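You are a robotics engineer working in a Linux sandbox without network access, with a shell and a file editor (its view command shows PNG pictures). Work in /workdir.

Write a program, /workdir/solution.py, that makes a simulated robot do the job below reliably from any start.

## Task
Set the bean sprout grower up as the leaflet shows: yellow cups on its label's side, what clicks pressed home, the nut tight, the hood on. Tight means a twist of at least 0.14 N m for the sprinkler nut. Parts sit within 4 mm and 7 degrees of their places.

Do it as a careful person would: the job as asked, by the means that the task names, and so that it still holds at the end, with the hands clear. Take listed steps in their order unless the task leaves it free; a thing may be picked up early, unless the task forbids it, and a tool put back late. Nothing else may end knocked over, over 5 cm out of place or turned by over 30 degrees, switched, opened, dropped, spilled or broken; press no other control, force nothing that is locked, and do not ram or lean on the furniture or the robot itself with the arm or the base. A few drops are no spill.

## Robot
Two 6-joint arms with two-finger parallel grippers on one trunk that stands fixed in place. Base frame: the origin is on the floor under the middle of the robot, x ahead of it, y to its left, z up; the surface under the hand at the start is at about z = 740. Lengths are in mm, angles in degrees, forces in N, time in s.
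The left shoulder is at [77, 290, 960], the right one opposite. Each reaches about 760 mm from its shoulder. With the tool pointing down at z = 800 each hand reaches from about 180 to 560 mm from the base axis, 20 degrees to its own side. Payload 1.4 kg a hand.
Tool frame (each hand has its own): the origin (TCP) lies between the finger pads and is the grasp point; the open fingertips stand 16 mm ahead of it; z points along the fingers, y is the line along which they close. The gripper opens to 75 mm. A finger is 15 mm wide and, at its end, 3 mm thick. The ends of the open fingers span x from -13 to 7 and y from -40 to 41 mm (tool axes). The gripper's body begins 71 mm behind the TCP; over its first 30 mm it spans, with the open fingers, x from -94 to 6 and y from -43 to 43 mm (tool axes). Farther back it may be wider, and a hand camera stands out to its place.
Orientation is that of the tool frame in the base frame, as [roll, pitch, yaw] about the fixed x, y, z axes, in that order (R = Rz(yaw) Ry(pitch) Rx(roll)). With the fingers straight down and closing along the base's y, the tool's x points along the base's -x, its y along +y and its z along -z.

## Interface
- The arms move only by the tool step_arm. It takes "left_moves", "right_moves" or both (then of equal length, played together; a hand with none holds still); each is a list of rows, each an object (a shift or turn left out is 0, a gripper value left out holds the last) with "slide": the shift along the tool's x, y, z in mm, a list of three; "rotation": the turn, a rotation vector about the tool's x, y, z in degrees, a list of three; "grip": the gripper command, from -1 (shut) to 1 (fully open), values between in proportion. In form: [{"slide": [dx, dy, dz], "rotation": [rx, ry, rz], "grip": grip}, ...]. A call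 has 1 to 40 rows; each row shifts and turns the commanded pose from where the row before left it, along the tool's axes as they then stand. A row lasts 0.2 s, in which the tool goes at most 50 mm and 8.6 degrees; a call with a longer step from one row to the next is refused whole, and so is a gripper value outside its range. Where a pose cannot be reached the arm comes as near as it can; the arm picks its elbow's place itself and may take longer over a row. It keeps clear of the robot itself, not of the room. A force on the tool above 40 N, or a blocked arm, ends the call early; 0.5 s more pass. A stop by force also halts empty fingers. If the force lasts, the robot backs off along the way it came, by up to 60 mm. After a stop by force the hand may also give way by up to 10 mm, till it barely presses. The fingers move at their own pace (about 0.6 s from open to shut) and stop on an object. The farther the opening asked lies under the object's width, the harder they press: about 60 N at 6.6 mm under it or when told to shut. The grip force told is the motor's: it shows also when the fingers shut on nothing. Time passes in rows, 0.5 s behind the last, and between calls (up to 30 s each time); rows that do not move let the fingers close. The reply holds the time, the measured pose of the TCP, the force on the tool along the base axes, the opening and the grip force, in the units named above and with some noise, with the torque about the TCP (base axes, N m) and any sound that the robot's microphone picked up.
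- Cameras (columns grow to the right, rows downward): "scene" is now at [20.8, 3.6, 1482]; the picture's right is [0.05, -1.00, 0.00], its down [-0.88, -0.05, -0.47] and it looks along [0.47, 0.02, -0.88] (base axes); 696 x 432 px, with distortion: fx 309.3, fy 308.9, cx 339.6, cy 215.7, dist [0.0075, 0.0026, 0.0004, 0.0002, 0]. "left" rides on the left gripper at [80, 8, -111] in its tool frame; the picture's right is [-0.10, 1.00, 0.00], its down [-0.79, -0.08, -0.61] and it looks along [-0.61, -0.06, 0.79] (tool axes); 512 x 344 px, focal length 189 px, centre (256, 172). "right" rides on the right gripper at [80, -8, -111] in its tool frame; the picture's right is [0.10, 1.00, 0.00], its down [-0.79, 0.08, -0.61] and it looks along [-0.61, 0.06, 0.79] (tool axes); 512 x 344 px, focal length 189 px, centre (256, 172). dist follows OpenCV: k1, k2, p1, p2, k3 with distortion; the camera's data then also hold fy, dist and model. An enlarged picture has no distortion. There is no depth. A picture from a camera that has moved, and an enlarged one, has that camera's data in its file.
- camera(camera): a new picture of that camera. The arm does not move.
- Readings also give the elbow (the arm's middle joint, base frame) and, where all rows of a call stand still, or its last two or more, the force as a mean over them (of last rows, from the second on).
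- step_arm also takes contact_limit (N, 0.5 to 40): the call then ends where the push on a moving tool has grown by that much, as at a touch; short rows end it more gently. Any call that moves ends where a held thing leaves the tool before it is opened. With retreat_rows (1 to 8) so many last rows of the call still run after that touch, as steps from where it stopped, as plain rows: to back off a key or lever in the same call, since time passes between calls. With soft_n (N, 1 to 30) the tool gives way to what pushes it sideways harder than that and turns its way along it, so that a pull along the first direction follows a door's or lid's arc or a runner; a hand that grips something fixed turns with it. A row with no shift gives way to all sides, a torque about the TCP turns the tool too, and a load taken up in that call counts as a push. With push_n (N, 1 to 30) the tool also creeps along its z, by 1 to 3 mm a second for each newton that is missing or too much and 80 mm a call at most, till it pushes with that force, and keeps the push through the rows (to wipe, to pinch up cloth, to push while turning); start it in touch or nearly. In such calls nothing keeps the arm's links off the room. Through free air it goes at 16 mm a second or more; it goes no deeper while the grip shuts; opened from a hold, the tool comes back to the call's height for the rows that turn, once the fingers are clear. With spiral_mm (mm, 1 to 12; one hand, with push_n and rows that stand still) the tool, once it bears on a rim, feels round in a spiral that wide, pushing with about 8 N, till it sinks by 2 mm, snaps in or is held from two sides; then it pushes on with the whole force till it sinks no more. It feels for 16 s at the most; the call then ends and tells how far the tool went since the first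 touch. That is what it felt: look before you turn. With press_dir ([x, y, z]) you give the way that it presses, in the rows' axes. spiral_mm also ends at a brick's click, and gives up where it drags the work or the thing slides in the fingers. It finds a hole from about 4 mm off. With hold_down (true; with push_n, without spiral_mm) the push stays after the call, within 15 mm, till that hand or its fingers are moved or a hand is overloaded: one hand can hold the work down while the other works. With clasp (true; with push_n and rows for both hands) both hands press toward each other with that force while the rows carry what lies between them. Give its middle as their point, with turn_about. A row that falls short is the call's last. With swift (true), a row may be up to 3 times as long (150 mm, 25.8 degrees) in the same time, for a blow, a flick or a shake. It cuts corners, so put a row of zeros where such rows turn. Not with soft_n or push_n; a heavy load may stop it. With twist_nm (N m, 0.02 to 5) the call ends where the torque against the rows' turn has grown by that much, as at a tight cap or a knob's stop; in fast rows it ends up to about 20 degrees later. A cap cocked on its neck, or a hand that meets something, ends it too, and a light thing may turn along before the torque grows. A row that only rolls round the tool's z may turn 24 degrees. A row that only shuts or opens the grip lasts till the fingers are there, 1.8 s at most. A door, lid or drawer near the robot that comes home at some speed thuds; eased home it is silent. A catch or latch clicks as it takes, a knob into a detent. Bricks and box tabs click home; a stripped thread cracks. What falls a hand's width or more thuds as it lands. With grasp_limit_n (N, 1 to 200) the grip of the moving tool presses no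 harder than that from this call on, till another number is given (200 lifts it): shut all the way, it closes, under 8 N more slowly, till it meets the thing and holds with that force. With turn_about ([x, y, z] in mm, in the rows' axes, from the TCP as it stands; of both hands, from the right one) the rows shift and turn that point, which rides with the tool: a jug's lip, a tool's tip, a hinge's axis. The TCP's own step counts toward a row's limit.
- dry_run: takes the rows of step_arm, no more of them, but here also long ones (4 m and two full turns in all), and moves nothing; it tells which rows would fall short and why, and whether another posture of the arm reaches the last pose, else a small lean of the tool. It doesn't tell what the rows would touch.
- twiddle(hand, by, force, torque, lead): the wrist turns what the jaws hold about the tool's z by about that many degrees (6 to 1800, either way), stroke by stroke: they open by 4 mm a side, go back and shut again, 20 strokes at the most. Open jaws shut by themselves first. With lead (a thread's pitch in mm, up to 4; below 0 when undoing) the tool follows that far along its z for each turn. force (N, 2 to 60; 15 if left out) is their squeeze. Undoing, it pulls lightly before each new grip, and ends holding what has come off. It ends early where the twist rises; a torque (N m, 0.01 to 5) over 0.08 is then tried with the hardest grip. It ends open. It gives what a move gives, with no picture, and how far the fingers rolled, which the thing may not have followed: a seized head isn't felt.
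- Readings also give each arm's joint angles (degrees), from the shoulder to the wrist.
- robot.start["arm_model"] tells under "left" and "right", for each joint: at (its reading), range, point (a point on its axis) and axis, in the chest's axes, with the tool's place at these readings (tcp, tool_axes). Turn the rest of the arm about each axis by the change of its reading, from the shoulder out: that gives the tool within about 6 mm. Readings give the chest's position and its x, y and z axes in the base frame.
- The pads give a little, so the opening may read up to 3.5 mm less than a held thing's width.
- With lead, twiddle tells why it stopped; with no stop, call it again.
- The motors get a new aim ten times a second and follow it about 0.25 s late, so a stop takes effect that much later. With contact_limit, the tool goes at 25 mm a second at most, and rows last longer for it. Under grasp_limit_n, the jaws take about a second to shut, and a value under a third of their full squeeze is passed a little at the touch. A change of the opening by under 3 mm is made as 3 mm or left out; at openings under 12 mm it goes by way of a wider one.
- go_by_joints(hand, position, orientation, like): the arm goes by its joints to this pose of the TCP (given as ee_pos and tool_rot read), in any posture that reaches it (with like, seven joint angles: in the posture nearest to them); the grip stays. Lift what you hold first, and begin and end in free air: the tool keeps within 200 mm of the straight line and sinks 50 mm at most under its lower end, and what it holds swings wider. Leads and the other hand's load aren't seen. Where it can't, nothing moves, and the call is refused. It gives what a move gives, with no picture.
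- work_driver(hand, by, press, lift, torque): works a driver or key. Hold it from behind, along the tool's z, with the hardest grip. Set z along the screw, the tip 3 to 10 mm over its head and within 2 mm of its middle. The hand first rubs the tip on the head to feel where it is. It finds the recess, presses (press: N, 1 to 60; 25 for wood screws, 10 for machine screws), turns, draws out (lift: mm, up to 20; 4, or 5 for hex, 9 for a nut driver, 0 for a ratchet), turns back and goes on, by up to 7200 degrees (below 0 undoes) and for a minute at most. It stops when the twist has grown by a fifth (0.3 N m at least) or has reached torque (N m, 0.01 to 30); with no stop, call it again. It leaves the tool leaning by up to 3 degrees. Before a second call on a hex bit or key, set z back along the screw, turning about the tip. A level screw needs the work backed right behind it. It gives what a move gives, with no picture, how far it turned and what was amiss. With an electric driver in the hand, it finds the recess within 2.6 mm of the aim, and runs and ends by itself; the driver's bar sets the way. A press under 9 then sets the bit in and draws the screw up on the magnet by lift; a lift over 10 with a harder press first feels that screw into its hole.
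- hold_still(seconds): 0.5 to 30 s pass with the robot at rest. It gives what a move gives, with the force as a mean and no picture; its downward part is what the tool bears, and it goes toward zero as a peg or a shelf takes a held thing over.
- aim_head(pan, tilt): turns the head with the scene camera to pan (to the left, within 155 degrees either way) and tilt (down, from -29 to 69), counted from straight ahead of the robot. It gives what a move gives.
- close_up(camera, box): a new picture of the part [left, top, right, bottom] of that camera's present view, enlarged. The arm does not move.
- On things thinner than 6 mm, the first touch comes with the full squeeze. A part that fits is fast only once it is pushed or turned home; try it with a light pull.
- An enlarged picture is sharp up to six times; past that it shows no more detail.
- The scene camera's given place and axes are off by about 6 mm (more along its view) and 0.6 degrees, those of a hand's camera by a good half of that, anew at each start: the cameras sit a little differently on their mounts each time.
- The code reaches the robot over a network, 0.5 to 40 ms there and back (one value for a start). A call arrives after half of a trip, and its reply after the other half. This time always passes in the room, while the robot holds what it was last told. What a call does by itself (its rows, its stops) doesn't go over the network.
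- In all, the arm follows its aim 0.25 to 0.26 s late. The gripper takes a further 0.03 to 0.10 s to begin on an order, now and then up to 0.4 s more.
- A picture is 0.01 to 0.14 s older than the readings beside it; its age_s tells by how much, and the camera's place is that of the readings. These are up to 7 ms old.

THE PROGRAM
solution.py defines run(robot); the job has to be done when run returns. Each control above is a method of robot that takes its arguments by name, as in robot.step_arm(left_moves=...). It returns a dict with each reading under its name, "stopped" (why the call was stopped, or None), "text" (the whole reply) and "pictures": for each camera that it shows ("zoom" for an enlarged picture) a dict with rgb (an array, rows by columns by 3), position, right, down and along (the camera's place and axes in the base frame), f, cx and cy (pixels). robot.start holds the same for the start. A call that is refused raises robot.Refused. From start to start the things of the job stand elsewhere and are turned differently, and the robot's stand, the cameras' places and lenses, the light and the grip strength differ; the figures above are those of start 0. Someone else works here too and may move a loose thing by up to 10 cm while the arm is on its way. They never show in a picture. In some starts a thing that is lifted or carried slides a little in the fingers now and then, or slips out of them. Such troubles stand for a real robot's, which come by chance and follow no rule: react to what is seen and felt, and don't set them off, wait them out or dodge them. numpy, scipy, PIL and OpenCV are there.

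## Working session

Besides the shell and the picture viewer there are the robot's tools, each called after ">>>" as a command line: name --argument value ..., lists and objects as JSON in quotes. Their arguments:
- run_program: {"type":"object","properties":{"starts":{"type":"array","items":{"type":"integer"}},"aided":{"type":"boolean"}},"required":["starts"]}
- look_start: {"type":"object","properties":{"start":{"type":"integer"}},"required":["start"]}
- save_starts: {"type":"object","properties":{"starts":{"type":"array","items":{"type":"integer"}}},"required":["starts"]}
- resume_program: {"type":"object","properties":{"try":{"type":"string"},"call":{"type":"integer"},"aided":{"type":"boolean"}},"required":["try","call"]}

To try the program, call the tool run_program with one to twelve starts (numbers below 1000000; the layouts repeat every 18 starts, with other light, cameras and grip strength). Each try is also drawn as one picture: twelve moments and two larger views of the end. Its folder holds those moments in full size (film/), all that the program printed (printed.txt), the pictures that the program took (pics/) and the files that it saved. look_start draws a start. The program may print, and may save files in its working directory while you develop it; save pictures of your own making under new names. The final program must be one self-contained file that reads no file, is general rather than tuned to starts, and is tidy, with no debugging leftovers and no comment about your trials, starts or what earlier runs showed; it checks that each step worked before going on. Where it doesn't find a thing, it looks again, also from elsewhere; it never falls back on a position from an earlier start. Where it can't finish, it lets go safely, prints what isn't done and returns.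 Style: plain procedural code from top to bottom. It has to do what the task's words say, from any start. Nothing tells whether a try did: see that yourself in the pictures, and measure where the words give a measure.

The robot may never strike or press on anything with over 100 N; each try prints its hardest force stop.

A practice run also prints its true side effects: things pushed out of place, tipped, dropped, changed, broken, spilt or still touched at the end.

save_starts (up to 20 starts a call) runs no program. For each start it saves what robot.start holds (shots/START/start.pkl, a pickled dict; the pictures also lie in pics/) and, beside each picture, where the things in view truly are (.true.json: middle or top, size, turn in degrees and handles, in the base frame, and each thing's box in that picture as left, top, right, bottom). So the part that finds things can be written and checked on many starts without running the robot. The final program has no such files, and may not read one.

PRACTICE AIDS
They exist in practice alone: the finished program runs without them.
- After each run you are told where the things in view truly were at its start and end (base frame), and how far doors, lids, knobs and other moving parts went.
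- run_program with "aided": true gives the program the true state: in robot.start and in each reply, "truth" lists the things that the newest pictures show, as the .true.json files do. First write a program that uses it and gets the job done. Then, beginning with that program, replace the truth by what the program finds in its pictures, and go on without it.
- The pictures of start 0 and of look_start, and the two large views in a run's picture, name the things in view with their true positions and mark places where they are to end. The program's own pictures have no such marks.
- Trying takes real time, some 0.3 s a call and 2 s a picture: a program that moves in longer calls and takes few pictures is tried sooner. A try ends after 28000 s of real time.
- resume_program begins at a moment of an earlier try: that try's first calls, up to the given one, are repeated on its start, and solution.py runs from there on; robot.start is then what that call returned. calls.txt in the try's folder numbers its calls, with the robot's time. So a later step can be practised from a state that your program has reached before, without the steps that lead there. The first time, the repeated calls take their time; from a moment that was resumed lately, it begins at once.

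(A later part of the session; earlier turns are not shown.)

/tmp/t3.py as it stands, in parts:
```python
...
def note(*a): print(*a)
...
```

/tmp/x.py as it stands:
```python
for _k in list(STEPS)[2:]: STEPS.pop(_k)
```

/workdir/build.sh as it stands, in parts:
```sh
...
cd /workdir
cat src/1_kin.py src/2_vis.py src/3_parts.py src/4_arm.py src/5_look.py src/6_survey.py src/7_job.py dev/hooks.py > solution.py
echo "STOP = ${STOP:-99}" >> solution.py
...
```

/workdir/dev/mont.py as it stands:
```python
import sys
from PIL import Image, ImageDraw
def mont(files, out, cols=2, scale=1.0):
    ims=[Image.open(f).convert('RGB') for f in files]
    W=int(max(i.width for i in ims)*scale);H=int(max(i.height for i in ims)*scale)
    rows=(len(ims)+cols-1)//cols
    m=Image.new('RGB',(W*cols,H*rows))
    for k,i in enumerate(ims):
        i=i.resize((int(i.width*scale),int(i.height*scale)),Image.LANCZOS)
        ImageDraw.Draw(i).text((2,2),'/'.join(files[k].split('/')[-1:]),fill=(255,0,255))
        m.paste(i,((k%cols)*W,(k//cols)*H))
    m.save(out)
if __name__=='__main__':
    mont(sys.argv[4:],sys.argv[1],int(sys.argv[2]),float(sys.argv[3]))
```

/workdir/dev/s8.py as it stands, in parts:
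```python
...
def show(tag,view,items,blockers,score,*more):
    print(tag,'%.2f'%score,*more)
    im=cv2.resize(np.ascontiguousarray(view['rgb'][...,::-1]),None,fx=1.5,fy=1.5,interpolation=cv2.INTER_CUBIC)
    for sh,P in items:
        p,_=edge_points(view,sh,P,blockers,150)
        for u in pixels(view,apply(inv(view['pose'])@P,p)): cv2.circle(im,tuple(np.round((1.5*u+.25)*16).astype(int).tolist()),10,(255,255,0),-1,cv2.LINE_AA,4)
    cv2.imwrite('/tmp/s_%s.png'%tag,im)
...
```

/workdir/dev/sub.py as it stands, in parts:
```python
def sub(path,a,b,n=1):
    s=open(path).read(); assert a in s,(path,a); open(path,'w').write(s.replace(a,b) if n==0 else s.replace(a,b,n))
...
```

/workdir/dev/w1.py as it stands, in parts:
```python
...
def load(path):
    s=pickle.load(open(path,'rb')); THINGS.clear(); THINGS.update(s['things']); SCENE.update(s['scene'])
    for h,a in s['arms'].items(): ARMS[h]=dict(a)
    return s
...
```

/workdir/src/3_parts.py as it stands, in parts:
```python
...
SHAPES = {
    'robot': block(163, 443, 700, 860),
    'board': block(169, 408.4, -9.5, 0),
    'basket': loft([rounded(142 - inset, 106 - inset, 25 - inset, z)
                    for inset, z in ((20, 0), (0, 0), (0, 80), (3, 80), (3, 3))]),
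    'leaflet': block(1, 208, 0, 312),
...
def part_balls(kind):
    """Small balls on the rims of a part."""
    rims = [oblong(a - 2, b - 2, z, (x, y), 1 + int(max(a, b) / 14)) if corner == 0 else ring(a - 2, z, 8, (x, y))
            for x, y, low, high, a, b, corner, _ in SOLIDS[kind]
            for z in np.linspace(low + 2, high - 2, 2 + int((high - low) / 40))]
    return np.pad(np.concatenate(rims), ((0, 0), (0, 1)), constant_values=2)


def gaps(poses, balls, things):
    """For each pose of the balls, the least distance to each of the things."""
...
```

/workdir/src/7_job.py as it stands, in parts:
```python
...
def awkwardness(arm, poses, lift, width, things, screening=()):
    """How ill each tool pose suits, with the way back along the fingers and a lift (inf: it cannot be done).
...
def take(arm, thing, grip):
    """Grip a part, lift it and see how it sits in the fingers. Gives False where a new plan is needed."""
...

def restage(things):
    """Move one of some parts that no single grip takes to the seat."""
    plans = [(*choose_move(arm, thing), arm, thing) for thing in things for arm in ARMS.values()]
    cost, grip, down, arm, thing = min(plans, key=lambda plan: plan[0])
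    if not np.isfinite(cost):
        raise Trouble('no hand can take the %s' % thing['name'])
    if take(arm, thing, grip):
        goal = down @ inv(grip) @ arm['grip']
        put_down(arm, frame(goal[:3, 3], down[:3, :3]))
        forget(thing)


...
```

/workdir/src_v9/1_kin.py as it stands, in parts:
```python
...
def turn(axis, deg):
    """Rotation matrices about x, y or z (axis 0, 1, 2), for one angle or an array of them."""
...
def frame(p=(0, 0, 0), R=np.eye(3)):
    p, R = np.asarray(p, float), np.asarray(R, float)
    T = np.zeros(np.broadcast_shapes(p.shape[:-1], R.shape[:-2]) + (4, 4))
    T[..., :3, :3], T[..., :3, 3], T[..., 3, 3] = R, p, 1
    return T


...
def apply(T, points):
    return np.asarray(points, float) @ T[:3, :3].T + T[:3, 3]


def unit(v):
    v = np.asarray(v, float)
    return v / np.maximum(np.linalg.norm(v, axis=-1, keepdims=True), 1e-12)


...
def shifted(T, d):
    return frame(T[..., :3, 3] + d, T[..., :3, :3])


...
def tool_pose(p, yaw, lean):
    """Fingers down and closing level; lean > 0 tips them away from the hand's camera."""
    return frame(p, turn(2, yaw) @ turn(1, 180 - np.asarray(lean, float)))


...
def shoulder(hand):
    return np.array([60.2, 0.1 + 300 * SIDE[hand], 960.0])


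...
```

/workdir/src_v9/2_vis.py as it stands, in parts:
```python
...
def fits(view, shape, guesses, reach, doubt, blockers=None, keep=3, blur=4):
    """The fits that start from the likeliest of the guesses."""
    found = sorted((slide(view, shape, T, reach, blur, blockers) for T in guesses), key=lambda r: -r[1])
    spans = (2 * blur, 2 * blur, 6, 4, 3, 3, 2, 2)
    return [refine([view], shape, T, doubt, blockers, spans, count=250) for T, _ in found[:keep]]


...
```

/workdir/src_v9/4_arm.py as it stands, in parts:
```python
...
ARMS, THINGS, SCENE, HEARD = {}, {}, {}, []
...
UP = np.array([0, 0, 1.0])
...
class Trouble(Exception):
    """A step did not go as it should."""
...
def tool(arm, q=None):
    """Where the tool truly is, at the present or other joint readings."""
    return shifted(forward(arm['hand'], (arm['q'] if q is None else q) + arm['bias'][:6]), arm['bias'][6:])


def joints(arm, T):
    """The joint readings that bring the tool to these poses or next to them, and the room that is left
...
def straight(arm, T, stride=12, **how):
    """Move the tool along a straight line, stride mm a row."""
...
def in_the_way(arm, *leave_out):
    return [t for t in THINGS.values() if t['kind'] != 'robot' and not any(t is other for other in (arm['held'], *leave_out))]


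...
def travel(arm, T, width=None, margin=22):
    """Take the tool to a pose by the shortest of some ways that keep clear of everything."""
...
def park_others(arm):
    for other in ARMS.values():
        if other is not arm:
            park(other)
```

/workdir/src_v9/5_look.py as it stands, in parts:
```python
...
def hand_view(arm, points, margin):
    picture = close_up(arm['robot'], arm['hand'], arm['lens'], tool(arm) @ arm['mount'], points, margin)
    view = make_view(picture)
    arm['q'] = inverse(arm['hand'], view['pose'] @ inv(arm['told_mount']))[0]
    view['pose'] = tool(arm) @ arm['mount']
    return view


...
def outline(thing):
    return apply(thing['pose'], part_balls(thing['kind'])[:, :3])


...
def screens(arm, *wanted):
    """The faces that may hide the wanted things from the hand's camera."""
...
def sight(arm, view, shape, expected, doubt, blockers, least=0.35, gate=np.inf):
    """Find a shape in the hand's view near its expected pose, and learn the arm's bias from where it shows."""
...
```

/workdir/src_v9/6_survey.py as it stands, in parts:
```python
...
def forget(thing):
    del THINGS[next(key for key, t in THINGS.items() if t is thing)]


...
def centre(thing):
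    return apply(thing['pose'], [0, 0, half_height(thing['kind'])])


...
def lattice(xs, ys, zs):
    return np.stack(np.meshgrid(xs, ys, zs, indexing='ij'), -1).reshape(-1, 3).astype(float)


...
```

```bash
cd /workdir && for s in 178 160 161 196 197 214; do echo == $s; awk '/===== pump/{f=1} f' runs/059_start$s/trace.txt | grep -E "move left|near|width|TROUBLE|sight|plan|checkpoint|travel left" | cut -c1-130 | sed 's/np.float64//g' | awk '{print} /width/{n++; if(n>=1 && $NF>10) exit}' | head -36; done
```

```text
== 178
[84 126s] plan left pump cost inf lean 35 [744.19 306.64 739.94]
[84 126s] move left pump 179 ((52.5), 0, (52.5), 12, (156.7662484661855)) [352.57 534.05 775.31]
[86 134s] travel left [702.97 308.26 799.59] len 555 lack 0.0
[88 139s] v043 sight 0.68 [ 4.45 -6.34 -1.62] [0.53 0.91 0.44] [4.06 5.52 3.66 1.15 1.15 2.07]
[90 142s] v044 near 0.54 [-0.52 -1.51  1.27] [ 1.84  3.75 -9.02] 6
[93 145s] v045 near 0.50 [-1.09  0.99  0.3 ] [-0.05  0.92  1.04] 0
[94 146s] width 23.8
== 160
[69 104s] plan left pump cost inf lean 35 [745.36 299.9  739.77]
[69 104s] move left pump 186 ((52.5), 0, (52.5), 12, (163.19647897287965)) [352.57 534.05 775.31]
[71 112s] travel left [704.13 301.44 799.42] len 558 lack 0.0
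[73 118s] v041 sight 0.62 [ 5.76 -6.83 -1.26] [ 0.18  0.96 -0.05] [4.07 5.49 3.65 1.15 1.14 2.07]
[75 120s] v042 near 0.53 [ 0.38 -1.67  0.75] [ 0.2   1.49 -8.77] 6
[77 122s] v043 near 0.56 [ 0.13 -2.81  0.36] [ 1.82  1.46 -1.89] 0
[78 123s] width 23.7
== 161
[127 204s] plan left pump cost inf lean 35 [736.54 413.64 739.74]
[127 204s] move left pump 176 ((52.5), 0, (52.5), 12, (150.0101981113934)) [352.92 563.63 775.31]
[129 212s] travel left [695.92 406.43 799.4 ] len 563 lack 0.0
[131 217s] v057 sight 0.64 [  0.66 -14.02  -1.05] [0.03 0.61 0.27] [4.46 5.92 3.66 1.14 1.13 2.07]
[131 217s] plan left pump cost inf lean 35 [741.56 414.21 739.04]
[131 217s] move left pump 313 ((55.0), 0, (55.0), 12, (292.295309206056)) [352.32 533.86 774.88]
[131 217s] travel left [700.01 406.46 797.11] len 12 lack 0.0
[133 220s] v058 sight 0.63 [-2.17 -1.79  0.43] [ 0.02  0.08 -0.26] [4.26 4.44 3.72 1.14 1.13 2.09]
[135 223s] v059 near 0.56 [-0.03 -1.94  0.35] [ 1.9   2.74 -8.19] 6
[140 228s] v060 near 0.56 [ 1.8  -1.6   0.21] [-6.72  1.88 -2.98] 0
[145 233s] v061 near 0.56 [ 0.01 -1.55  0.65] [ 2.82  1.17 -1.05] 0
[150 238s] v062 near 0.56 [ 0.58 -0.91  0.09] [ 2.64  1.45 -0.92] 0
[151 239s] width 23.7
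== 196
[82 118s] plan left pump cost inf lean 35 [745.91 303.77 739.84]
[82 118s] move left pump 191 ((52.5), 0, (52.5), 12, (167.81943126890627)) [352.57 534.05 775.31]
[84 126s] travel left [704.68 305.36 799.49] len 559 lack 0.0
[86 131s] v044 sight 0.67 [ 4.33 -6.32 -1.18] [0.42 0.71 0.01] [4.05 5.54 3.65 1.15 1.14 2.07]
[88 134s] v045 near 0.61 [-0.18 -2.79  0.86] [ 1.81  4.57 -7.9 ] 6
[93 139s] v046 near 0.61 [ 0.83 -1.11  0.12] [ 2.06  2.03 -1.65] 0
[94 140s] width 23.6
== 197
[69 107s] plan left pump cost inf lean 35 [737.71 423.34 739.81]
[69 107s] move left pump 219 ((55.0), 0, (55.0), 12, (199.34054804567515)) [352.32 533.86 774.88]
[71 115s] travel left [695.71 416.21 797.64] len 585 lack 0.0
[73 121s] v039 sight 0.67 [-0.5  -7.57 -0.67] [0.37 0.73 0.75] [4.44 5.92 3.7  1.14 1.14 2.07]
[75 124s] v040 near 0.50 [-0.39 -0.44  0.9 ] [ 2.26  1.35 -5.85] 6
[80 129s] v041 near 0.48 [-0.21  0.08  0.12] [-3.54  1.78 -0.21] 0
[84 132s] v042 near 0.46 [ 0.41 -0.56  0.92] [1.66 0.93 1.25] 0
[85 133s] width 23.8
== 214
[72 112s] plan left pump cost inf lean 35 [745.38 303.51 740.01]
[72 112s] move left pump 186 ((52.5), 0, (52.5), 12, (163.32787306653393)) [352.57 534.05 775.31]
[74 120s] travel left [704.16 305.05 799.66] len 558 lack 0.0
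[76 125s] v043 sight 0.70 [ 4.45 -6.95 -2.79] [0.19 0.53 0.17] [4.04 5.48 3.64 1.14 1.13 2.07]
[78 128s] v044 near 0.61 [-0.3  -2.38  0.62] [ 1.67  3.87 -7.8 ] 6
[83 133s] v045 near 0.60 [ 1.43 -1.01  0.02] [-0.6   2.71  0.2 ] 0
[86 135s] v046 near 0.60 [-0.26 -0.65 -0.  ] [0.27 2.11 0.49] 0
[87 136s] width 23.8
```

```bash
cd /workdir && cat > /tmp/t4.py <<'EOF'
import pickle,glob,numpy as np
np.set_printoptions(precision=1, suppress=True, linewidth=200)
for d in sorted(glob.glob('runs/059_start*'))+['runs/053_start161']+glob.glob('runs/*_start10[67]'):
    try: f=open(d+'/fits.pkl','rb')
    except Exception: continue
    last=None
    while True:
        try: r=pickle.load(f)
        except EOFError: break
        if r['tag']=='near' and r['T'][0,3]>700: last=r
    if last: 
        q=last['arms']['left']['q']; print(d,q,'stretch %.1f'%(516*(1-np.cos(np.radians(q[2]-13.8)/2))), last['T'][:3,3])
EOF
python3 /tmp/t4.py; cat src/5_look.py
```

```text
runs/059_start160 [ 0.5 79.3 36.3 15.  -0.6  2.2] stretch 9.9 [752.5 296.7 740.4]
runs/059_start161 [10.  82.4 32.4 14.  -0.1 -2.7] stretch 6.8 [748.3 413.2 740.4]
runs/059_start178 [ 0.4 78.7 37.4 14.7 -0.6  1.6] stretch 10.9 [746.8 305.3 741. ]
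runs/059_start196 [ 0.5 79.5 36.  15.4 -0.9  1.7] stretch 9.6 [752.2 300.8 740.4]
runs/059_start197 [10.  80.5 36.  13.1  0.5 -2. ] stretch 9.6 [741.  422.9 741.5]
runs/059_start214 [ 0.4 80.8 34.2 15.2 -0.5  2.1] stretch 8.2 [752.3 300.4 739.8]
runs/053_start161 [10.2 76.8 43.   9.2 -0.4 -2.7] stretch 16.6 [741.7 412.8 740.3]
runs/050_start107 [10.2 76.8 43.2 10.   0.2 -2.3] stretch 16.9 [740.  415.3 740.2]
runs/050_start106 [  4.7  78.9  38.4  13.5 -19.5 -12.5] stretch 11.9 [750.  302.7 739.1]

# ---------------------------------------------------------------- looking with the hand cameras

def close_up(robot, camera, lens, pose, points, margin):
    """An enlarged picture that holds the points with margin mm around them."""
    seen = apply(inv(pose), points)
    seen[:, 2] = np.maximum(seen[:, 2], 30)
    uv, pad, size = pixels(lens, seen), margin * lens['f'] / seen[:, 2:], lens['size']
    low, high = np.clip((uv - pad).min(0), 0, size), np.clip((uv + pad).max(0), 0, size)
    half = size / 2 * max(((high - low) / size).max(), 1 / 6)
    middle = np.clip((low + high) / 2, half, size - half)
    box = np.r_[middle - half, middle + half].round().astype(int).tolist()
    return listen(robot.close_up(camera=camera, box=box))['pictures']['zoom']


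def hand_view(arm, points, margin):
    picture = close_up(arm['robot'], arm['hand'], arm['lens'], tool(arm) @ arm['mount'], points, margin)
    view = make_view(picture)
    arm['q'] = inverse(arm['hand'], view['pose'] @ inv(arm['told_mount']))[0]
    view['pose'] = tool(arm) @ arm['mount']
    return view


def scene_view(points, margin):
    return make_view(close_up(SCENE['robot'], 'scene', SCENE['lens'], SCENE['pose'], points, margin), SCENE['pose'])


def outline(thing):
    return apply(thing['pose'], part_balls(thing['kind'])[:, :3])


def faces_of(things):
    return np.concatenate([np.zeros((0, 3, 3))] + [apply(t['pose'], SHAPES[t['kind']]['faces']) for t in things
                                                   if t['kind'] in SHAPES and t['kind'] != 'board'])


def hand_faces(arm):
    return apply(tool(arm), join(fingers(arm['width'], 0.8), block(50, 52, -101, -58, (-42, 0)))['faces'])


def screens(arm, *wanted):
    """The faces that may hide the wanted things from the hand's camera."""
    if arm['held'] is not None:
        arm['held']['pose'] = tool(arm) @ inv(arm['grip'])
    others = [t for t in THINGS.values() if not any(t is w for w in wanted)
              and (t['kind'] == 'robot' or np.linalg.norm(t['pose'][:3, 3] - tool(arm)[:3, 3]) < 300)]
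    return np.concatenate([hand_faces(arm), faces_of(others)])


def find_mount(arm):
    """Learn from the open fingers where the camera truly sits on the hand."""
    view = hand_view(arm, apply(tool(arm), [[0, -38, 16], [0, 38, 16], [0, 0, -25]]), 10)
    guesses = [tool(arm) @ frame(depth * unit(arm['mount'][:3, 3])) for depth in range(-16, 17, 2)]
    T, score, _ = locate(view, fingers(arm['width']), guesses, 13, [3, 3, 3, 0.25, 0.25, 0.25], keep=len(guesses))
    show('mount', view, [(fingers(arm['width']), T)], None, score, (inv(tool(arm)) @ T)[:3, 3])  #D
    if score > arm['mount_score']:
        arm['mount'], arm['mount_score'] = inv(T) @ view['pose'], score


def bias_rates(arm, T):
    """How a pose seen by the hand's camera changes with the arm's bias, along and about its own axes."""
    H = np.c_[rates(arm, T[:3, 3]), np.eye(6)[:, :3]]
    return np.vstack([T[:3, :3].T @ H[:3], T[:3, :3].T @ H[3:]])


def sight(arm, view, shape, expected, doubt, blockers, least=0.35, gate=np.inf):
    """Find a shape in the hand's view near its expected pose, and learn the arm's bias from where it shows."""
    doubt = np.asarray(doubt, float)
    spread = arm['spread'] + np.diag(np.square([0.15, 0.2, 0.2, 0.3, 0.3, 0.3, 0.3, 0.3, 0.3]))
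    H = bias_rates(arm, expected)
    scatter = H @ spread @ H.T + np.diag(doubt ** 2)
    size = np.sqrt(np.diag(scatter))
    draws = np.random.default_rng(0).multivariate_normal(np.zeros(6), scatter, int(np.clip(4 * size.max() ** 2, 6, 40)))
    guesses = [expected] + [expected @ frame(d[:3], rotmat(d[3:])) for d in draws]
    T, score, info = locate(view, shape, guesses, 6 + 2.5 * size[:3].max(), 1.5 * size, blockers, 2 + len(draws) // 8, 5)
    show('sight', view, [(shape, T)], blockers, score, (inv(expected) @ T)[:3, 3], rotvec((inv(expected) @ T)[:3, :3]), size)  #D
    if score < least:
        return None
    miss = inv(expected) @ T
    noise = np.linalg.inv(info + 1e-4 * np.eye(6)) + np.diag(np.square([0.5, 0.5, 0.5, 0.2, 0.2, 0.2]))
    miss, trust = np.r_[miss[:3, 3], rotvec(miss[:3, :3])], np.linalg.inv(scatter + noise)
    note('chi %.1f' % (miss @ trust @ miss))  #D
    if miss @ trust @ miss > gate:
        return None
    gain = spread @ H.T @ trust
    arm['bias'] = arm['bias'] - gain @ miss
    arm['spread'] = spread - gain @ H @ spread
    seen, view['pose'] = inv(view['pose']) @ T, tool(arm) @ arm['mount']
    return view['pose'] @ seen


def fitted():
    """The tank, and then all that sits in it."""
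    return sorted((t for t in THINGS.values() if t['fitted']), key=lambda t: t['kind'] != 'tank')


def shape_of(group):
    """Things as one shape, in the frame of the first."""
    return join(*[moved(SHAPES[t['kind']], inv(group[0]['pose']) @ t['pose']) for t in group])


def move_along(group, T):
    """Give the first of some things a new pose; the others go with it."""
    shift = T @ inv(group[0]['pose'])
    for thing in group:
        thing['pose'] = shift @ thing['pose']


def sight_grower(arm, around, margin=25):
    """Find the tank with all that is in it."""
    for doubt in ([1, 1, 1, 0.2, 0.2, 0.5], [10, 10, 4, 2, 2, 5]):
        view = hand_view(arm, around, margin)
        T = sight(arm, view, shape_of(fitted()), SCENE['tank'], doubt, screens(arm, *fitted()))
        if T is not None:
            move_along(fitted(), T)
            return view
    raise Trouble('the %s hand does not see the tank' % arm['hand'])


def heading(T):
    return np.degrees(np.arctan2(T[1, 0], T[0, 0]))


def check_load(arm):
    """See how the held part sits in the fingers; where it is not as it was, seek it more widely."""
    thing, pads = arm['held'], frame([0, 0, 9])
    shape = moved(SHAPES[thing['kind']], inv(pads) @ inv(arm['grip']))
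    axis, best = arm['grip'][2, :3], (None, 0)
    for doubt, count in ((1, 5), (4, 40)):
        arm['held']['pose'] = tool(arm) @ inv(arm['grip'])
        view, blockers = hand_view(arm, outline(thing), 4 + 4 * doubt), screens(arm, thing)
        draws = np.random.default_rng(0).normal(size=(count, 3)) * doubt * [1.5, 1.5, 0.5]
        guesses = [tool(arm) @ pads @ frame([0, 0, c], turn(1, a) @ rotmat(b * axis)) for a, b, c in [(0, 0, 0), *draws]]
        F, score, _ = locate(view, shape, guesses, 4 * doubt, np.array([1, 0.5, 1, 0.7, 2, 1.5]) * doubt, blockers, 2 + doubt)
        slip = inv(tool(arm) @ pads) @ F
        show('load', view, [(shape, F)], blockers, score, slip[:3, 3], rotvec(slip[:3, :3]), arm['width'], DEV['reply'][arm['hand'] + '_finger_force'])  #D
        if score > best[1] + 0.03:
            best = slip, score
        if score > 0.55:
            break
    if best[1] < 0.3:
        raise Trouble('the %s is not seen in the fingers' % thing['name'])
    arm['grip'] = arm['grip'] @ pads @ inv(best[0]) @ inv(pads)
    thing['pose'] = tool(arm) @ inv(arm['grip'])
    return view
```

```bash
cd /workdir && cat > /tmp/e.py <<'EOF'
exec(open('/workdir/dev/sub.py').read())
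J='src/7_job.py'
sub(J,'''def restage(things):
''','''def far_edge(thing, out):
    """The edge of a part's top that lies farthest in a level direction."""
    points = outline(thing)
    top = points[points[:, 2] > points[:, 2].max() - 3]
    return top.mean(0) + out * (((top - top.mean(0)) @ out).max() + 3) + 2 * UP


def draw_nearer(thing):
    """Slide a part toward the nearer shoulder, with the shut fingers pressing on its top.

    With its camera rolled to the side the hand can lean farther, and so reaches farther, than it can for a grip."""
    arm = min(ARMS.values(), key=lambda arm: np.linalg.norm(centre(thing) - shoulder(arm['hand'])))
    out, others = unit((centre(thing) - shoulder(arm['hand'])) * [1, 1, 0]), in_the_way(arm, thing)
    ways = shifted(thing['pose'], 3 * UP - np.outer(range(0, 120, 5), out))
    pull = 5 * np.argmin([*(gaps(ways, part_balls(thing['kind']), others).min(1) > 1), False]) - 20
    shorts, leans, rolls = lattice((0, 6, 12), range(40, 71, 5), (-105, -95, -85, 85, 95, 105)).T
    holds = tool_pose(-np.outer(shorts, out), np.degrees(np.arctan2(out[1], out[0])), leans) @ frame(R=turn(2, rolls))
    holds = holds @ frame([0, 0, -16])
    cost = 30 * shorts + leans + sum(awkwardness(arm, shifted(holds, far_edge(thing, out) - back * out), 20, 0, others)
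                                     for back in (0, pull))
    k = cost.argmin()
    note('draw', arm['hand'], 'pull', pull, 'short lean roll', shorts[k], leans[k], rolls[k], 'cost %.0f' % cost[k], joints(arm, shifted(holds[k], far_edge(thing, out))))  #D
    if pull < 10 or not np.isfinite(cost[k]):
        raise Trouble('no hand can take the %s' % thing['name'])
    park_others(arm)
    travel(arm, shifted(holds[k], far_edge(thing, out) - 45 * out + 25 * UP), 0)
    view = hand_view(arm, outline(thing), 30)
    T = sight(arm, view, SHAPES[thing['kind']], thing['pose'], [5, 5, 2, 2, 2, 3], screens(arm, thing), 0.42, 35)
    if T is not None:
        thing['pose'] = T
        touch = shifted(holds[k], far_edge(thing, out))
        touch = shifted(touch, 2 * min(joints(arm, touch)[1] + 1, 0) * out)
        note('touch', touch[:3, 3], joints(arm, touch))  #D
        straight(arm, shifted(touch, 18 * UP), 4)
        note('over', apply(tool(arm), [0, 0, 16]) - far_edge(thing, out), arm['q'])  #D
        straight(arm, touch, 3, free=False, push=2)
        note('on', apply(tool(arm), [0, 0, 16]) - far_edge(thing, out), arm['q'])  #D
        show('on', hand_view(arm, outline(thing), 30), [(SHAPES[thing['kind']], T)], screens(arm, thing), 0)  #D
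        straight(arm, shifted(touch, -pull * out), 4, free=False, push=3)
        note('drawn', apply(tool(arm), [0, 0, 16]) - far_edge(thing, out), arm['q'])  #D
        show('drawn', hand_view(arm, outline(thing) - pull * out, 50), [(SHAPES[thing['kind']], shifted(T, -pull * out))], screens(arm, thing), 0)  #D
        straight(arm, shifted(tool(arm), 30 * UP), 6)
    forget(thing)


def restage(things):
''')
sub(J,'''    if not np.isfinite(cost):
        raise Trouble('no hand can take the %s' % thing['name'])
    if take(arm, thing, grip):
''','''    if not np.isfinite(cost):
        draw_nearer(thing)
    elif take(arm, thing, grip):
''')
EOF
python3 /tmp/e.py; grep -n "def lattice" -A4 src/*.py; grep -n "def forget" -A10 src/*.py; grep -n "def centre" -A3 src/*.py; STATE=$(ls runs/056_start179/state_*drain_cap.pkl) ./build.sh /tmp/x.py
```

```text
src/6_survey.py:46:def lattice(xs, ys, zs):
src/6_survey.py-47-    return np.stack(np.meshgrid(xs, ys, zs, indexing='ij'), -1).reshape(-1, 3).astype(float)
src/6_survey.py-48-
src/6_survey.py-49-
src/6_survey.py-50-def sample(view, image, points):
src/6_survey.py:26:def forget(thing):
src/6_survey.py-27-    del THINGS[next(key for key, t in THINGS.items() if t is thing)]
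src/6_survey.py-28-
src/6_survey.py-29-
src/6_survey.py-30-def half_height(kind):
src/6_survey.py-31-    return max(solid[3] for solid in SOLIDS[kind]) / 2
src/6_survey.py-32-
src/6_survey.py-33-
src/6_survey.py-34-def centre(thing):
src/6_survey.py-35-    return apply(thing['pose'], [0, 0, half_height(thing['kind'])])
src/6_survey.py-36-
src/6_survey.py:34:def centre(thing):
src/6_survey.py-35-    return apply(thing['pose'], [0, 0, half_height(thing['kind'])])
src/6_survey.py-36-
src/6_survey.py-37-
--
src/7_job.py:335:def centre_up(arm, base, place):
src/7_job.py-336-    """Shift a part that has play on its seat to the middle of its place in the tank."""
src/7_job.py-337-    for _ in range(2):
src/7_job.py-338-        seat, tank = look_at_work(arm, base) @ place, THINGS['tank']['pose']
```

>>> resume_program --try "056_start179" --call 87 --aided true

```text
start 179: the program ran to its end; ended at 492 s after 201 calls; force stops 0; side effects: none; picture: runs/060_start179/film.png
truly, at the start (base frame, mm): cup deck middle [530.0, 275.0, 764.0], turned -90.0 degrees; soybean cup middle [338.0, 365.0, 776.0], turned -67.0 degrees; bean weight middle [313.0, 271.0, 764.0], turned -62.0 degrees; soybean cup middle [355.0, -110.0, 776.0], turned -90.0 degrees; bean weight middle [355.0, 128.0, 764.0], turned -90.0 degrees; mung bean cup middle [355.0, -200.0, 776.0], turned -90.0 degrees; bean weight middle [304.0, 2.0, 764.0], turned 14.0 degrees; mung bean cup middle [443.0, 481.0, 772.0], turned 21.0 degrees; bean weight middle [371.0, -34.0, 764.0], turned -87.0 degrees; sprinkler cross middle [355.0, -305.0, 762.0], turned -90.0 degrees; smoked hood middle [530.0, -172.0, 813.0], turned -90.0 degrees; drain cap middle [583.0, -313.0, 759.0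], turned -94.0 degrees; water pump middle [737.0, 425.0, 755.0], turned -20.0 degrees; riser pipe middle [500.0, 412.0, 802.0], turned -90.0 degrees; sprinkler nut middle [590.0, -371.0, 751.0], turned -152.0 degrees
truly, at the end (base frame, mm): cup deck middle [496.0, 268.0, 764.0], turned -88.0 degrees; soybean cup middle [335.0, 364.0, 776.0], turned -66.0 degrees; bean weight middle [311.0, 270.0, 764.0], turned -62.0 degrees; soybean cup middle [354.0, -111.0, 776.0], turned -90.0 degrees; bean weight middle [353.0, 127.0, 764.0], turned -90.0 degrees; mung bean cup middle [354.0, -201.0, 776.0], turned -90.0 degrees; bean weight middle [303.0, 1.0, 764.0], turned 15.0 degrees; mung bean cup middle [442.0, 482.0, 772.0], turned 19.0 degrees; bean weight middle [370.0, -35.0, 764.0], turned -87.0 degrees; sprinkler cross middle [355.0, -306.0, 762.0], turned -90.0 degrees; smoked hood middle [529.0, -172.0, 813.0], turned -90.0 degrees; drain cap middle [528.0, 2.0, 765.0], turned 169.0 degrees; water pump middle [710.0, 413.0, 755.0], turned -20.0 degrees; riser pipe middle [497.0, 412.0, 802.0], turned -85.0 degrees; sprinkler nut middle [592.0, -371.0, 750.0], turned -147.0 degrees
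pump: the pump is not between the fingers
pump: the pump is not between the fingers
pump: the pump is not between the fingers
pump: the pump is not between the fingers
pump: the pump is not between the fingers
Not done: pump
```

```bash
cd /workdir && grep -vE "miss \[|stock|line|press" runs/060_start179/trace.txt | cut -c1-200 | sed 's/np.float64//g' | head -70
```

```text
[87 0s] ===== pump
[87 0s] plan left pump cost inf lean 35 [736.91 420.96 740.11]
[87 0s] move left pump 185 ((52.5), 0, (52.5), 12, (164.91527739854698)) [352.57 534.05 775.31]
[87 0s] move right pump inf None None
[87 0s] travel right [ 230. -480. 1020.] len 672 lack 0.0
[89 142s] travel left [696.25 413.98 799.77] len 564 lack 0.0
[91 147s] v001 sight 0.31 [  2.16 -11.64  14.17] [-0.78 -0.31  2.74] [4.42 5.91 3.66 1.13 1.13 2.07]
[92 147s] v002 sight 0.56 [ 2.2  -7.46 13.14] [7.15 2.29 9.66] [14.37 14.9  14.39  4.04  4.03 14.01]
[92 147s] ===== pump
[93 149s] travel left [ 230.  480. 1020.] len 565 lack 0.0
[98 155s] v003 retank 0.67 [-0.29 -0.14 -1.49] -0.03677218245431134
[101 155s] v004 pump 0.17 [511.11 -56.19 803.43] tilt 24 depth -40.6 raw 0.22 sup 0.10 col 0.36
[102 155s] v005 pump 0.74 [792.03 422.32 739.9 ] tilt 0 depth -8.7 raw 0.74 sup 0.75 col 0.88
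[102 155s] plan left pump cost inf lean 35 [792.03 422.32 739.9 ]
[102 155s] move left pump inf None None
[102 155s] move right pump inf None None
[102 155s] draw left pull 100 short lean roll 12.0 65.0 95.0 cost 777 (array([  5.66,  89.92,  33.86,  -5.  ,   3.22, -96.58]), (-0.056691075544989644))
[103 168s] travel left [734.99 412.8  801.66] len 566 lack 0.0
[105 174s] v006 sight 0.81 [-0.4  -7.27 -3.36] [0.46 0.64 0.03] [5.95 7.1  4.32 2.08 2.08 3.05]
[105 174s] chi 1.8
[105 174s] touch [778.79 419.05 775.83] (array([  5.38,  91.54,  30.87,  -3.37,   3.22, -96.25]), (-1.0412947941052266))
[106 178s] over [-10.91  -4.59  33.24] [  5.21  87.69  32.66  -2.95   3.18 -96.58]
[107 182s] on [-20.41  -4.29 -10.26] [  5.3   91.78  31.37  -2.72   3.17 -95.57]
[108 182s] v007 on 0.00
[109 188s] drawn [-127.45  -18.33  -19.41] [  4.62  66.72  88.95 -33.59   4.1  -94.87]
[110 188s] v008 drawn 0.00
[111 190s] ===== pump
[113 192s] travel left [ 230.  480. 1020.] len 542 lack 0.7
[118 198s] v009 retank 0.68 [-0.04 -0.01 -1.48] -0.020390666190655903
[121 198s] v010 pump 0.75 [787.9  420.25 739.76] tilt 0 depth -8.3 raw 0.75 sup 0.75 col 0.97
[121 198s] plan left pump cost inf lean 35 [787.9  420.25 739.76]
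[121 198s] move left pump inf None None
[121 198s] move right pump inf None None
[121 198s] draw left pull 100 short lean roll 12.0 65.0 95.0 cost 678 (array([  5.35,  89.01,  36.06,  -6.02,   3.15, -96.28]), (0.9838301563179641))
[122 205s] travel left [730.57 410.78 801.52] len 551 lack 0.0
[124 211s] v011 sight 0.81 [ 0.21 -3.92 -1.43] [0.51 0.07 0.54] [6.07 6.34 4.33 2.08 2.08 3.06]
[124 211s] chi 0.7
[124 211s] touch [778.13 417.89 776.08] (array([  5.25,  91.56,  30.87,  -3.28,   3.16, -96.19]), (-1.0001112799466227))
[125 215s] over [-8.31 -3.94 26.81] [  5.11  87.75  33.22  -2.56   3.03 -96.44]
[126 218s] on [-15.86  -3.16  -9.52] [  5.23  91.34  32.34  -3.26   2.99 -95.9 ]
[127 218s] v012 on 0.00
[128 224s] drawn [-121.42  -16.4   -19.98] [  4.56  66.94  88.16 -32.6    4.11 -94.5 ]
[129 224s] v013 drawn 0.00
[130 226s] ===== pump
[132 228s] travel left [ 230.  480. 1020.] len 543 lack 0.1
[137 235s] v014 retank 0.69 [-0.02 -0.01 -1.47] 0.013214577988100551
[137 235s] search ['pump'] right [ 350. -110.  950.] 163.23600385133187 50.29 346.31999999999994
[137 235s] travel right [ 350. -110.  950.] len 396 lack 0.0
[140 240s] v015 pump 0.67 [744.8  407.56 739.75] tilt 0 depth -11.0 raw 0.67 sup 0.67 col 0.64
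[140 240s] plan left pump cost inf lean 35 [744.8  407.56 739.75]
[140 240s] move left pump 319 ((55.0), 0, (55.0), 12, (298.18795196915266)) [352.32 533.86 774.88]
[140 240s] move right pump inf None None
[140 240s] travel right [ 230. -480. 1020.] len 395 lack 0.0
[142 250s] travel left [702.83 400.24 797.57] len 591 lack 0.0
[144 255s] v016 sight 0.58 [ 17.7  -10.44   2.89] [0.05 0.03 1.51] [4.57 4.68 3.84 1.17 1.15 2.11]
[144 255s] chi 23.2
[144 255s] ===== pump
[144 255s] plan left pump cost inf lean 35 [754.03 413.61 739.06]
[144 255s] move left pump inf None None
[144 255s] move right pump inf None None
[144 255s] draw left pull 70 short lean roll 0.0 60.0 95.0 cost 101 (array([  5.51,  82.45,  45.33,  -4.43,   3.19, -95.73]), (6.726997556733494))
[144 255s] travel left [709.82 406.4  802.05] len 129 lack 0.0
[146 261s] v017 sight 0.81 [-2.43 -6.85 -2.46] [ 0.4  -0.08 -1.36] [5.84 5.82 4.1  2.09 2.08 3.08]
[146 261s] chi 2.3
[146 261s] touch [759.37 410.71 776.13] (array([  5.09,  84.85,  40.67,  -2.01,   3.3 , -95.59]), (4.024214504193651))
[147 265s] over [-1.91  1.55 17.46] [  5.22  81.37  43.68  -1.44   3.31 -95.73]
[148 267s] on [-0.19  1.14 -0.98] [  5.19  85.04  40.43  -1.93   3.28 -95.27]
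[149 267s] v018 on 0.00
[150 272s] drawn [-65.81  -8.75  -0.31] [  4.76  68.35  77.62 -22.93   3.62 -95.28]
[151 272s] v019 drawn 0.00
```

```bash
cd /workdir && grep -vE "stock|line|press" runs/060_start179/trace.txt | cut -c1-170 | sed 's/np.float64//g' | awk '/v019/{f=1} f' | head -60; cd runs/060_start179; python3 ../../dev/mont.py /tmp/m.png 4 0.75 v006*.jpg v007*.jpg v008*.jpg v012*.jpg v013*.jpg v017*.jpg v018*.jpg v019*.jpg $(ls v0[23]*near.jpg v0[23]*sight.jpg | sort | head -4)
```

```text
[151 272s] v019 drawn 0.00
[152 274s] ===== pump
[154 276s] travel left [ 230.  480. 1020.] len 536 lack 0.0
[159 283s] v020 retank 0.68 [ 0.01  0.01 -1.48] -0.024325604756869443
[162 283s] v021 pump 0.76 [708.36 408.58 739.9 ] tilt 0 depth -9.2 raw 0.76 sup 0.75 col 0.91
[162 283s] grip left pump lean 45 yaw 305 305 cost 603 464 118
[162 283s] plan left pump cost 603 lean 45 [708.36 408.58 739.9 ]
[163 285s] travel left [674.61 400.76 803.47] len 554 lack 0.3
[165 290s] v022 sight 0.69 [-2.69  0.55  0.19] [0.61 0.27 0.95] [4.45 4.4  3.67 1.18 1.16 2.13]
[165 290s] chi 0.9
[166 293s] miss [-7.28 -1.54 -1.86]
[167 294s] miss [ 4.02 -0.27  0.58]
[168 296s] miss [ 2.38 -0.31  0.41]
[169 296s] v023 near 0.62 [ 1.93 -3.77  2.32] [ 6.67  0.4  -7.25] 6
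[170 298s] miss [31.74  0.42 12.81]
[171 301s] miss [ 1.13 -0.19 -0.79]
[172 301s] v024 near 0.31 [-1.54 -3.22  1.73] [ 3.53  2.99 -0.87] 0
[173 302s] miss [ 6.99  0.27 -0.54]
[174 304s] miss [-6.55 -0.55 -4.88]
[175 305s] miss [14.54  2.    1.42]
[176 307s] miss [6.7  0.21 0.74]
[177 307s] v025 near 0.32 [-2.12 -2.   -2.67] [ 2.47  3.2  -2.44] 0
[178 308s] miss [-3.64  0.72 -3.26]
[179 309s] miss [-7.19  0.55 -3.41]
[180 311s] miss [ 3.53  1.52 -4.21]
[181 312s] miss [22.32  1.13  8.6 ]
[182 312s] v026 near 0.11 [-2.5  -1.91 -0.54] [20.83  4.27  7.51] 0
[182 312s] TROUBLE the pump is not between the fingers 
[182 312s] ===== pump
[183 313s] travel left [ 230.  480. 1020.] len 556 lack 0.0
[188 323s] v027 retank 0.69 [-0.65  0.06 -1.47] 0.11638763530545954
[191 323s] v028 pump 0.75 [706.97 408.28 739.97] tilt 0 depth -9.2 raw 0.75 sup 0.73 col 0.85
[191 323s] grip left pump lean 45 yaw 305 305 cost 594 455 118
[191 323s] plan left pump cost 594 lean 45 [706.97 408.28 739.97]
[192 325s] travel left [673.3  400.13 803.54] len 551 lack 0.4
[194 330s] v029 sight 0.69 [-2.78  0.65  0.08] [0.58 0.19 0.83] [4.29 4.23 3.53 1.17 1.16 2.13]
[194 330s] chi 0.9
[195 333s] miss [-1.57 -0.09 -1.9 ]
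[196 333s] v030 near 0.50 [ 1.24 -1.26  1.39] [ 0.72 -0.07 -8.76] 6
[197 335s] miss [-9.17 -1.99 -2.44]
[198 336s] miss [-1.03  1.95 -1.73]
[199 337s] miss [-5.21 -1.7  -1.74]
[200 338s] miss [-0.71  0.59  0.07]
[201 338s] v031 near 0.48 [ 1.71 -2.82  0.71] [ 1.56  1.18 -2.7 ] 0
[202 340s] miss [-0.15 -1.21  3.85]
[203 342s] miss [ 1.06  1.57 -0.96]
[204 343s] miss [ 6.99 -1.29  3.73]
[205 344s] miss [-4.08  2.02 -2.7 ]
[206 344s] v032 near 0.18 [1.79 1.24 0.7 ] [-2.58  0.01 -2.34] 0
[206 344s] TROUBLE the pump is not between the fingers 
[206 344s] ===== pump
[207 346s] travel left [ 230.  480. 1020.] len 552 lack 0.0
[212 354s] v033 retank 0.69 [-0.01 -0.01 -1.45] -0.018362500591242028
[212 354s] search ['pump'] right [ 350. -110.  950.] 163.23600385133187 50.29 266.32
[212 354s] travel right [ 350. -110.  950.] len 394 lack 0.0
[215 360s] v034 pump 0.64 [690.09 397.05 739.87] tilt 0 depth 3.0 raw 0.64 sup 0.62 col 0.55
[215 360s] grip left pump lean 45 yaw 280 10 cost 319 184 114
[215 360s] plan left pump cost 319 lean 45 [690.09 397.05 739.87]
[215 360s] travel right [ 230. -480. 1020.] len 396 lack 0.0
[217 370s] travel left [656.39 405.13 803.44] len 485 lack 0.3
```

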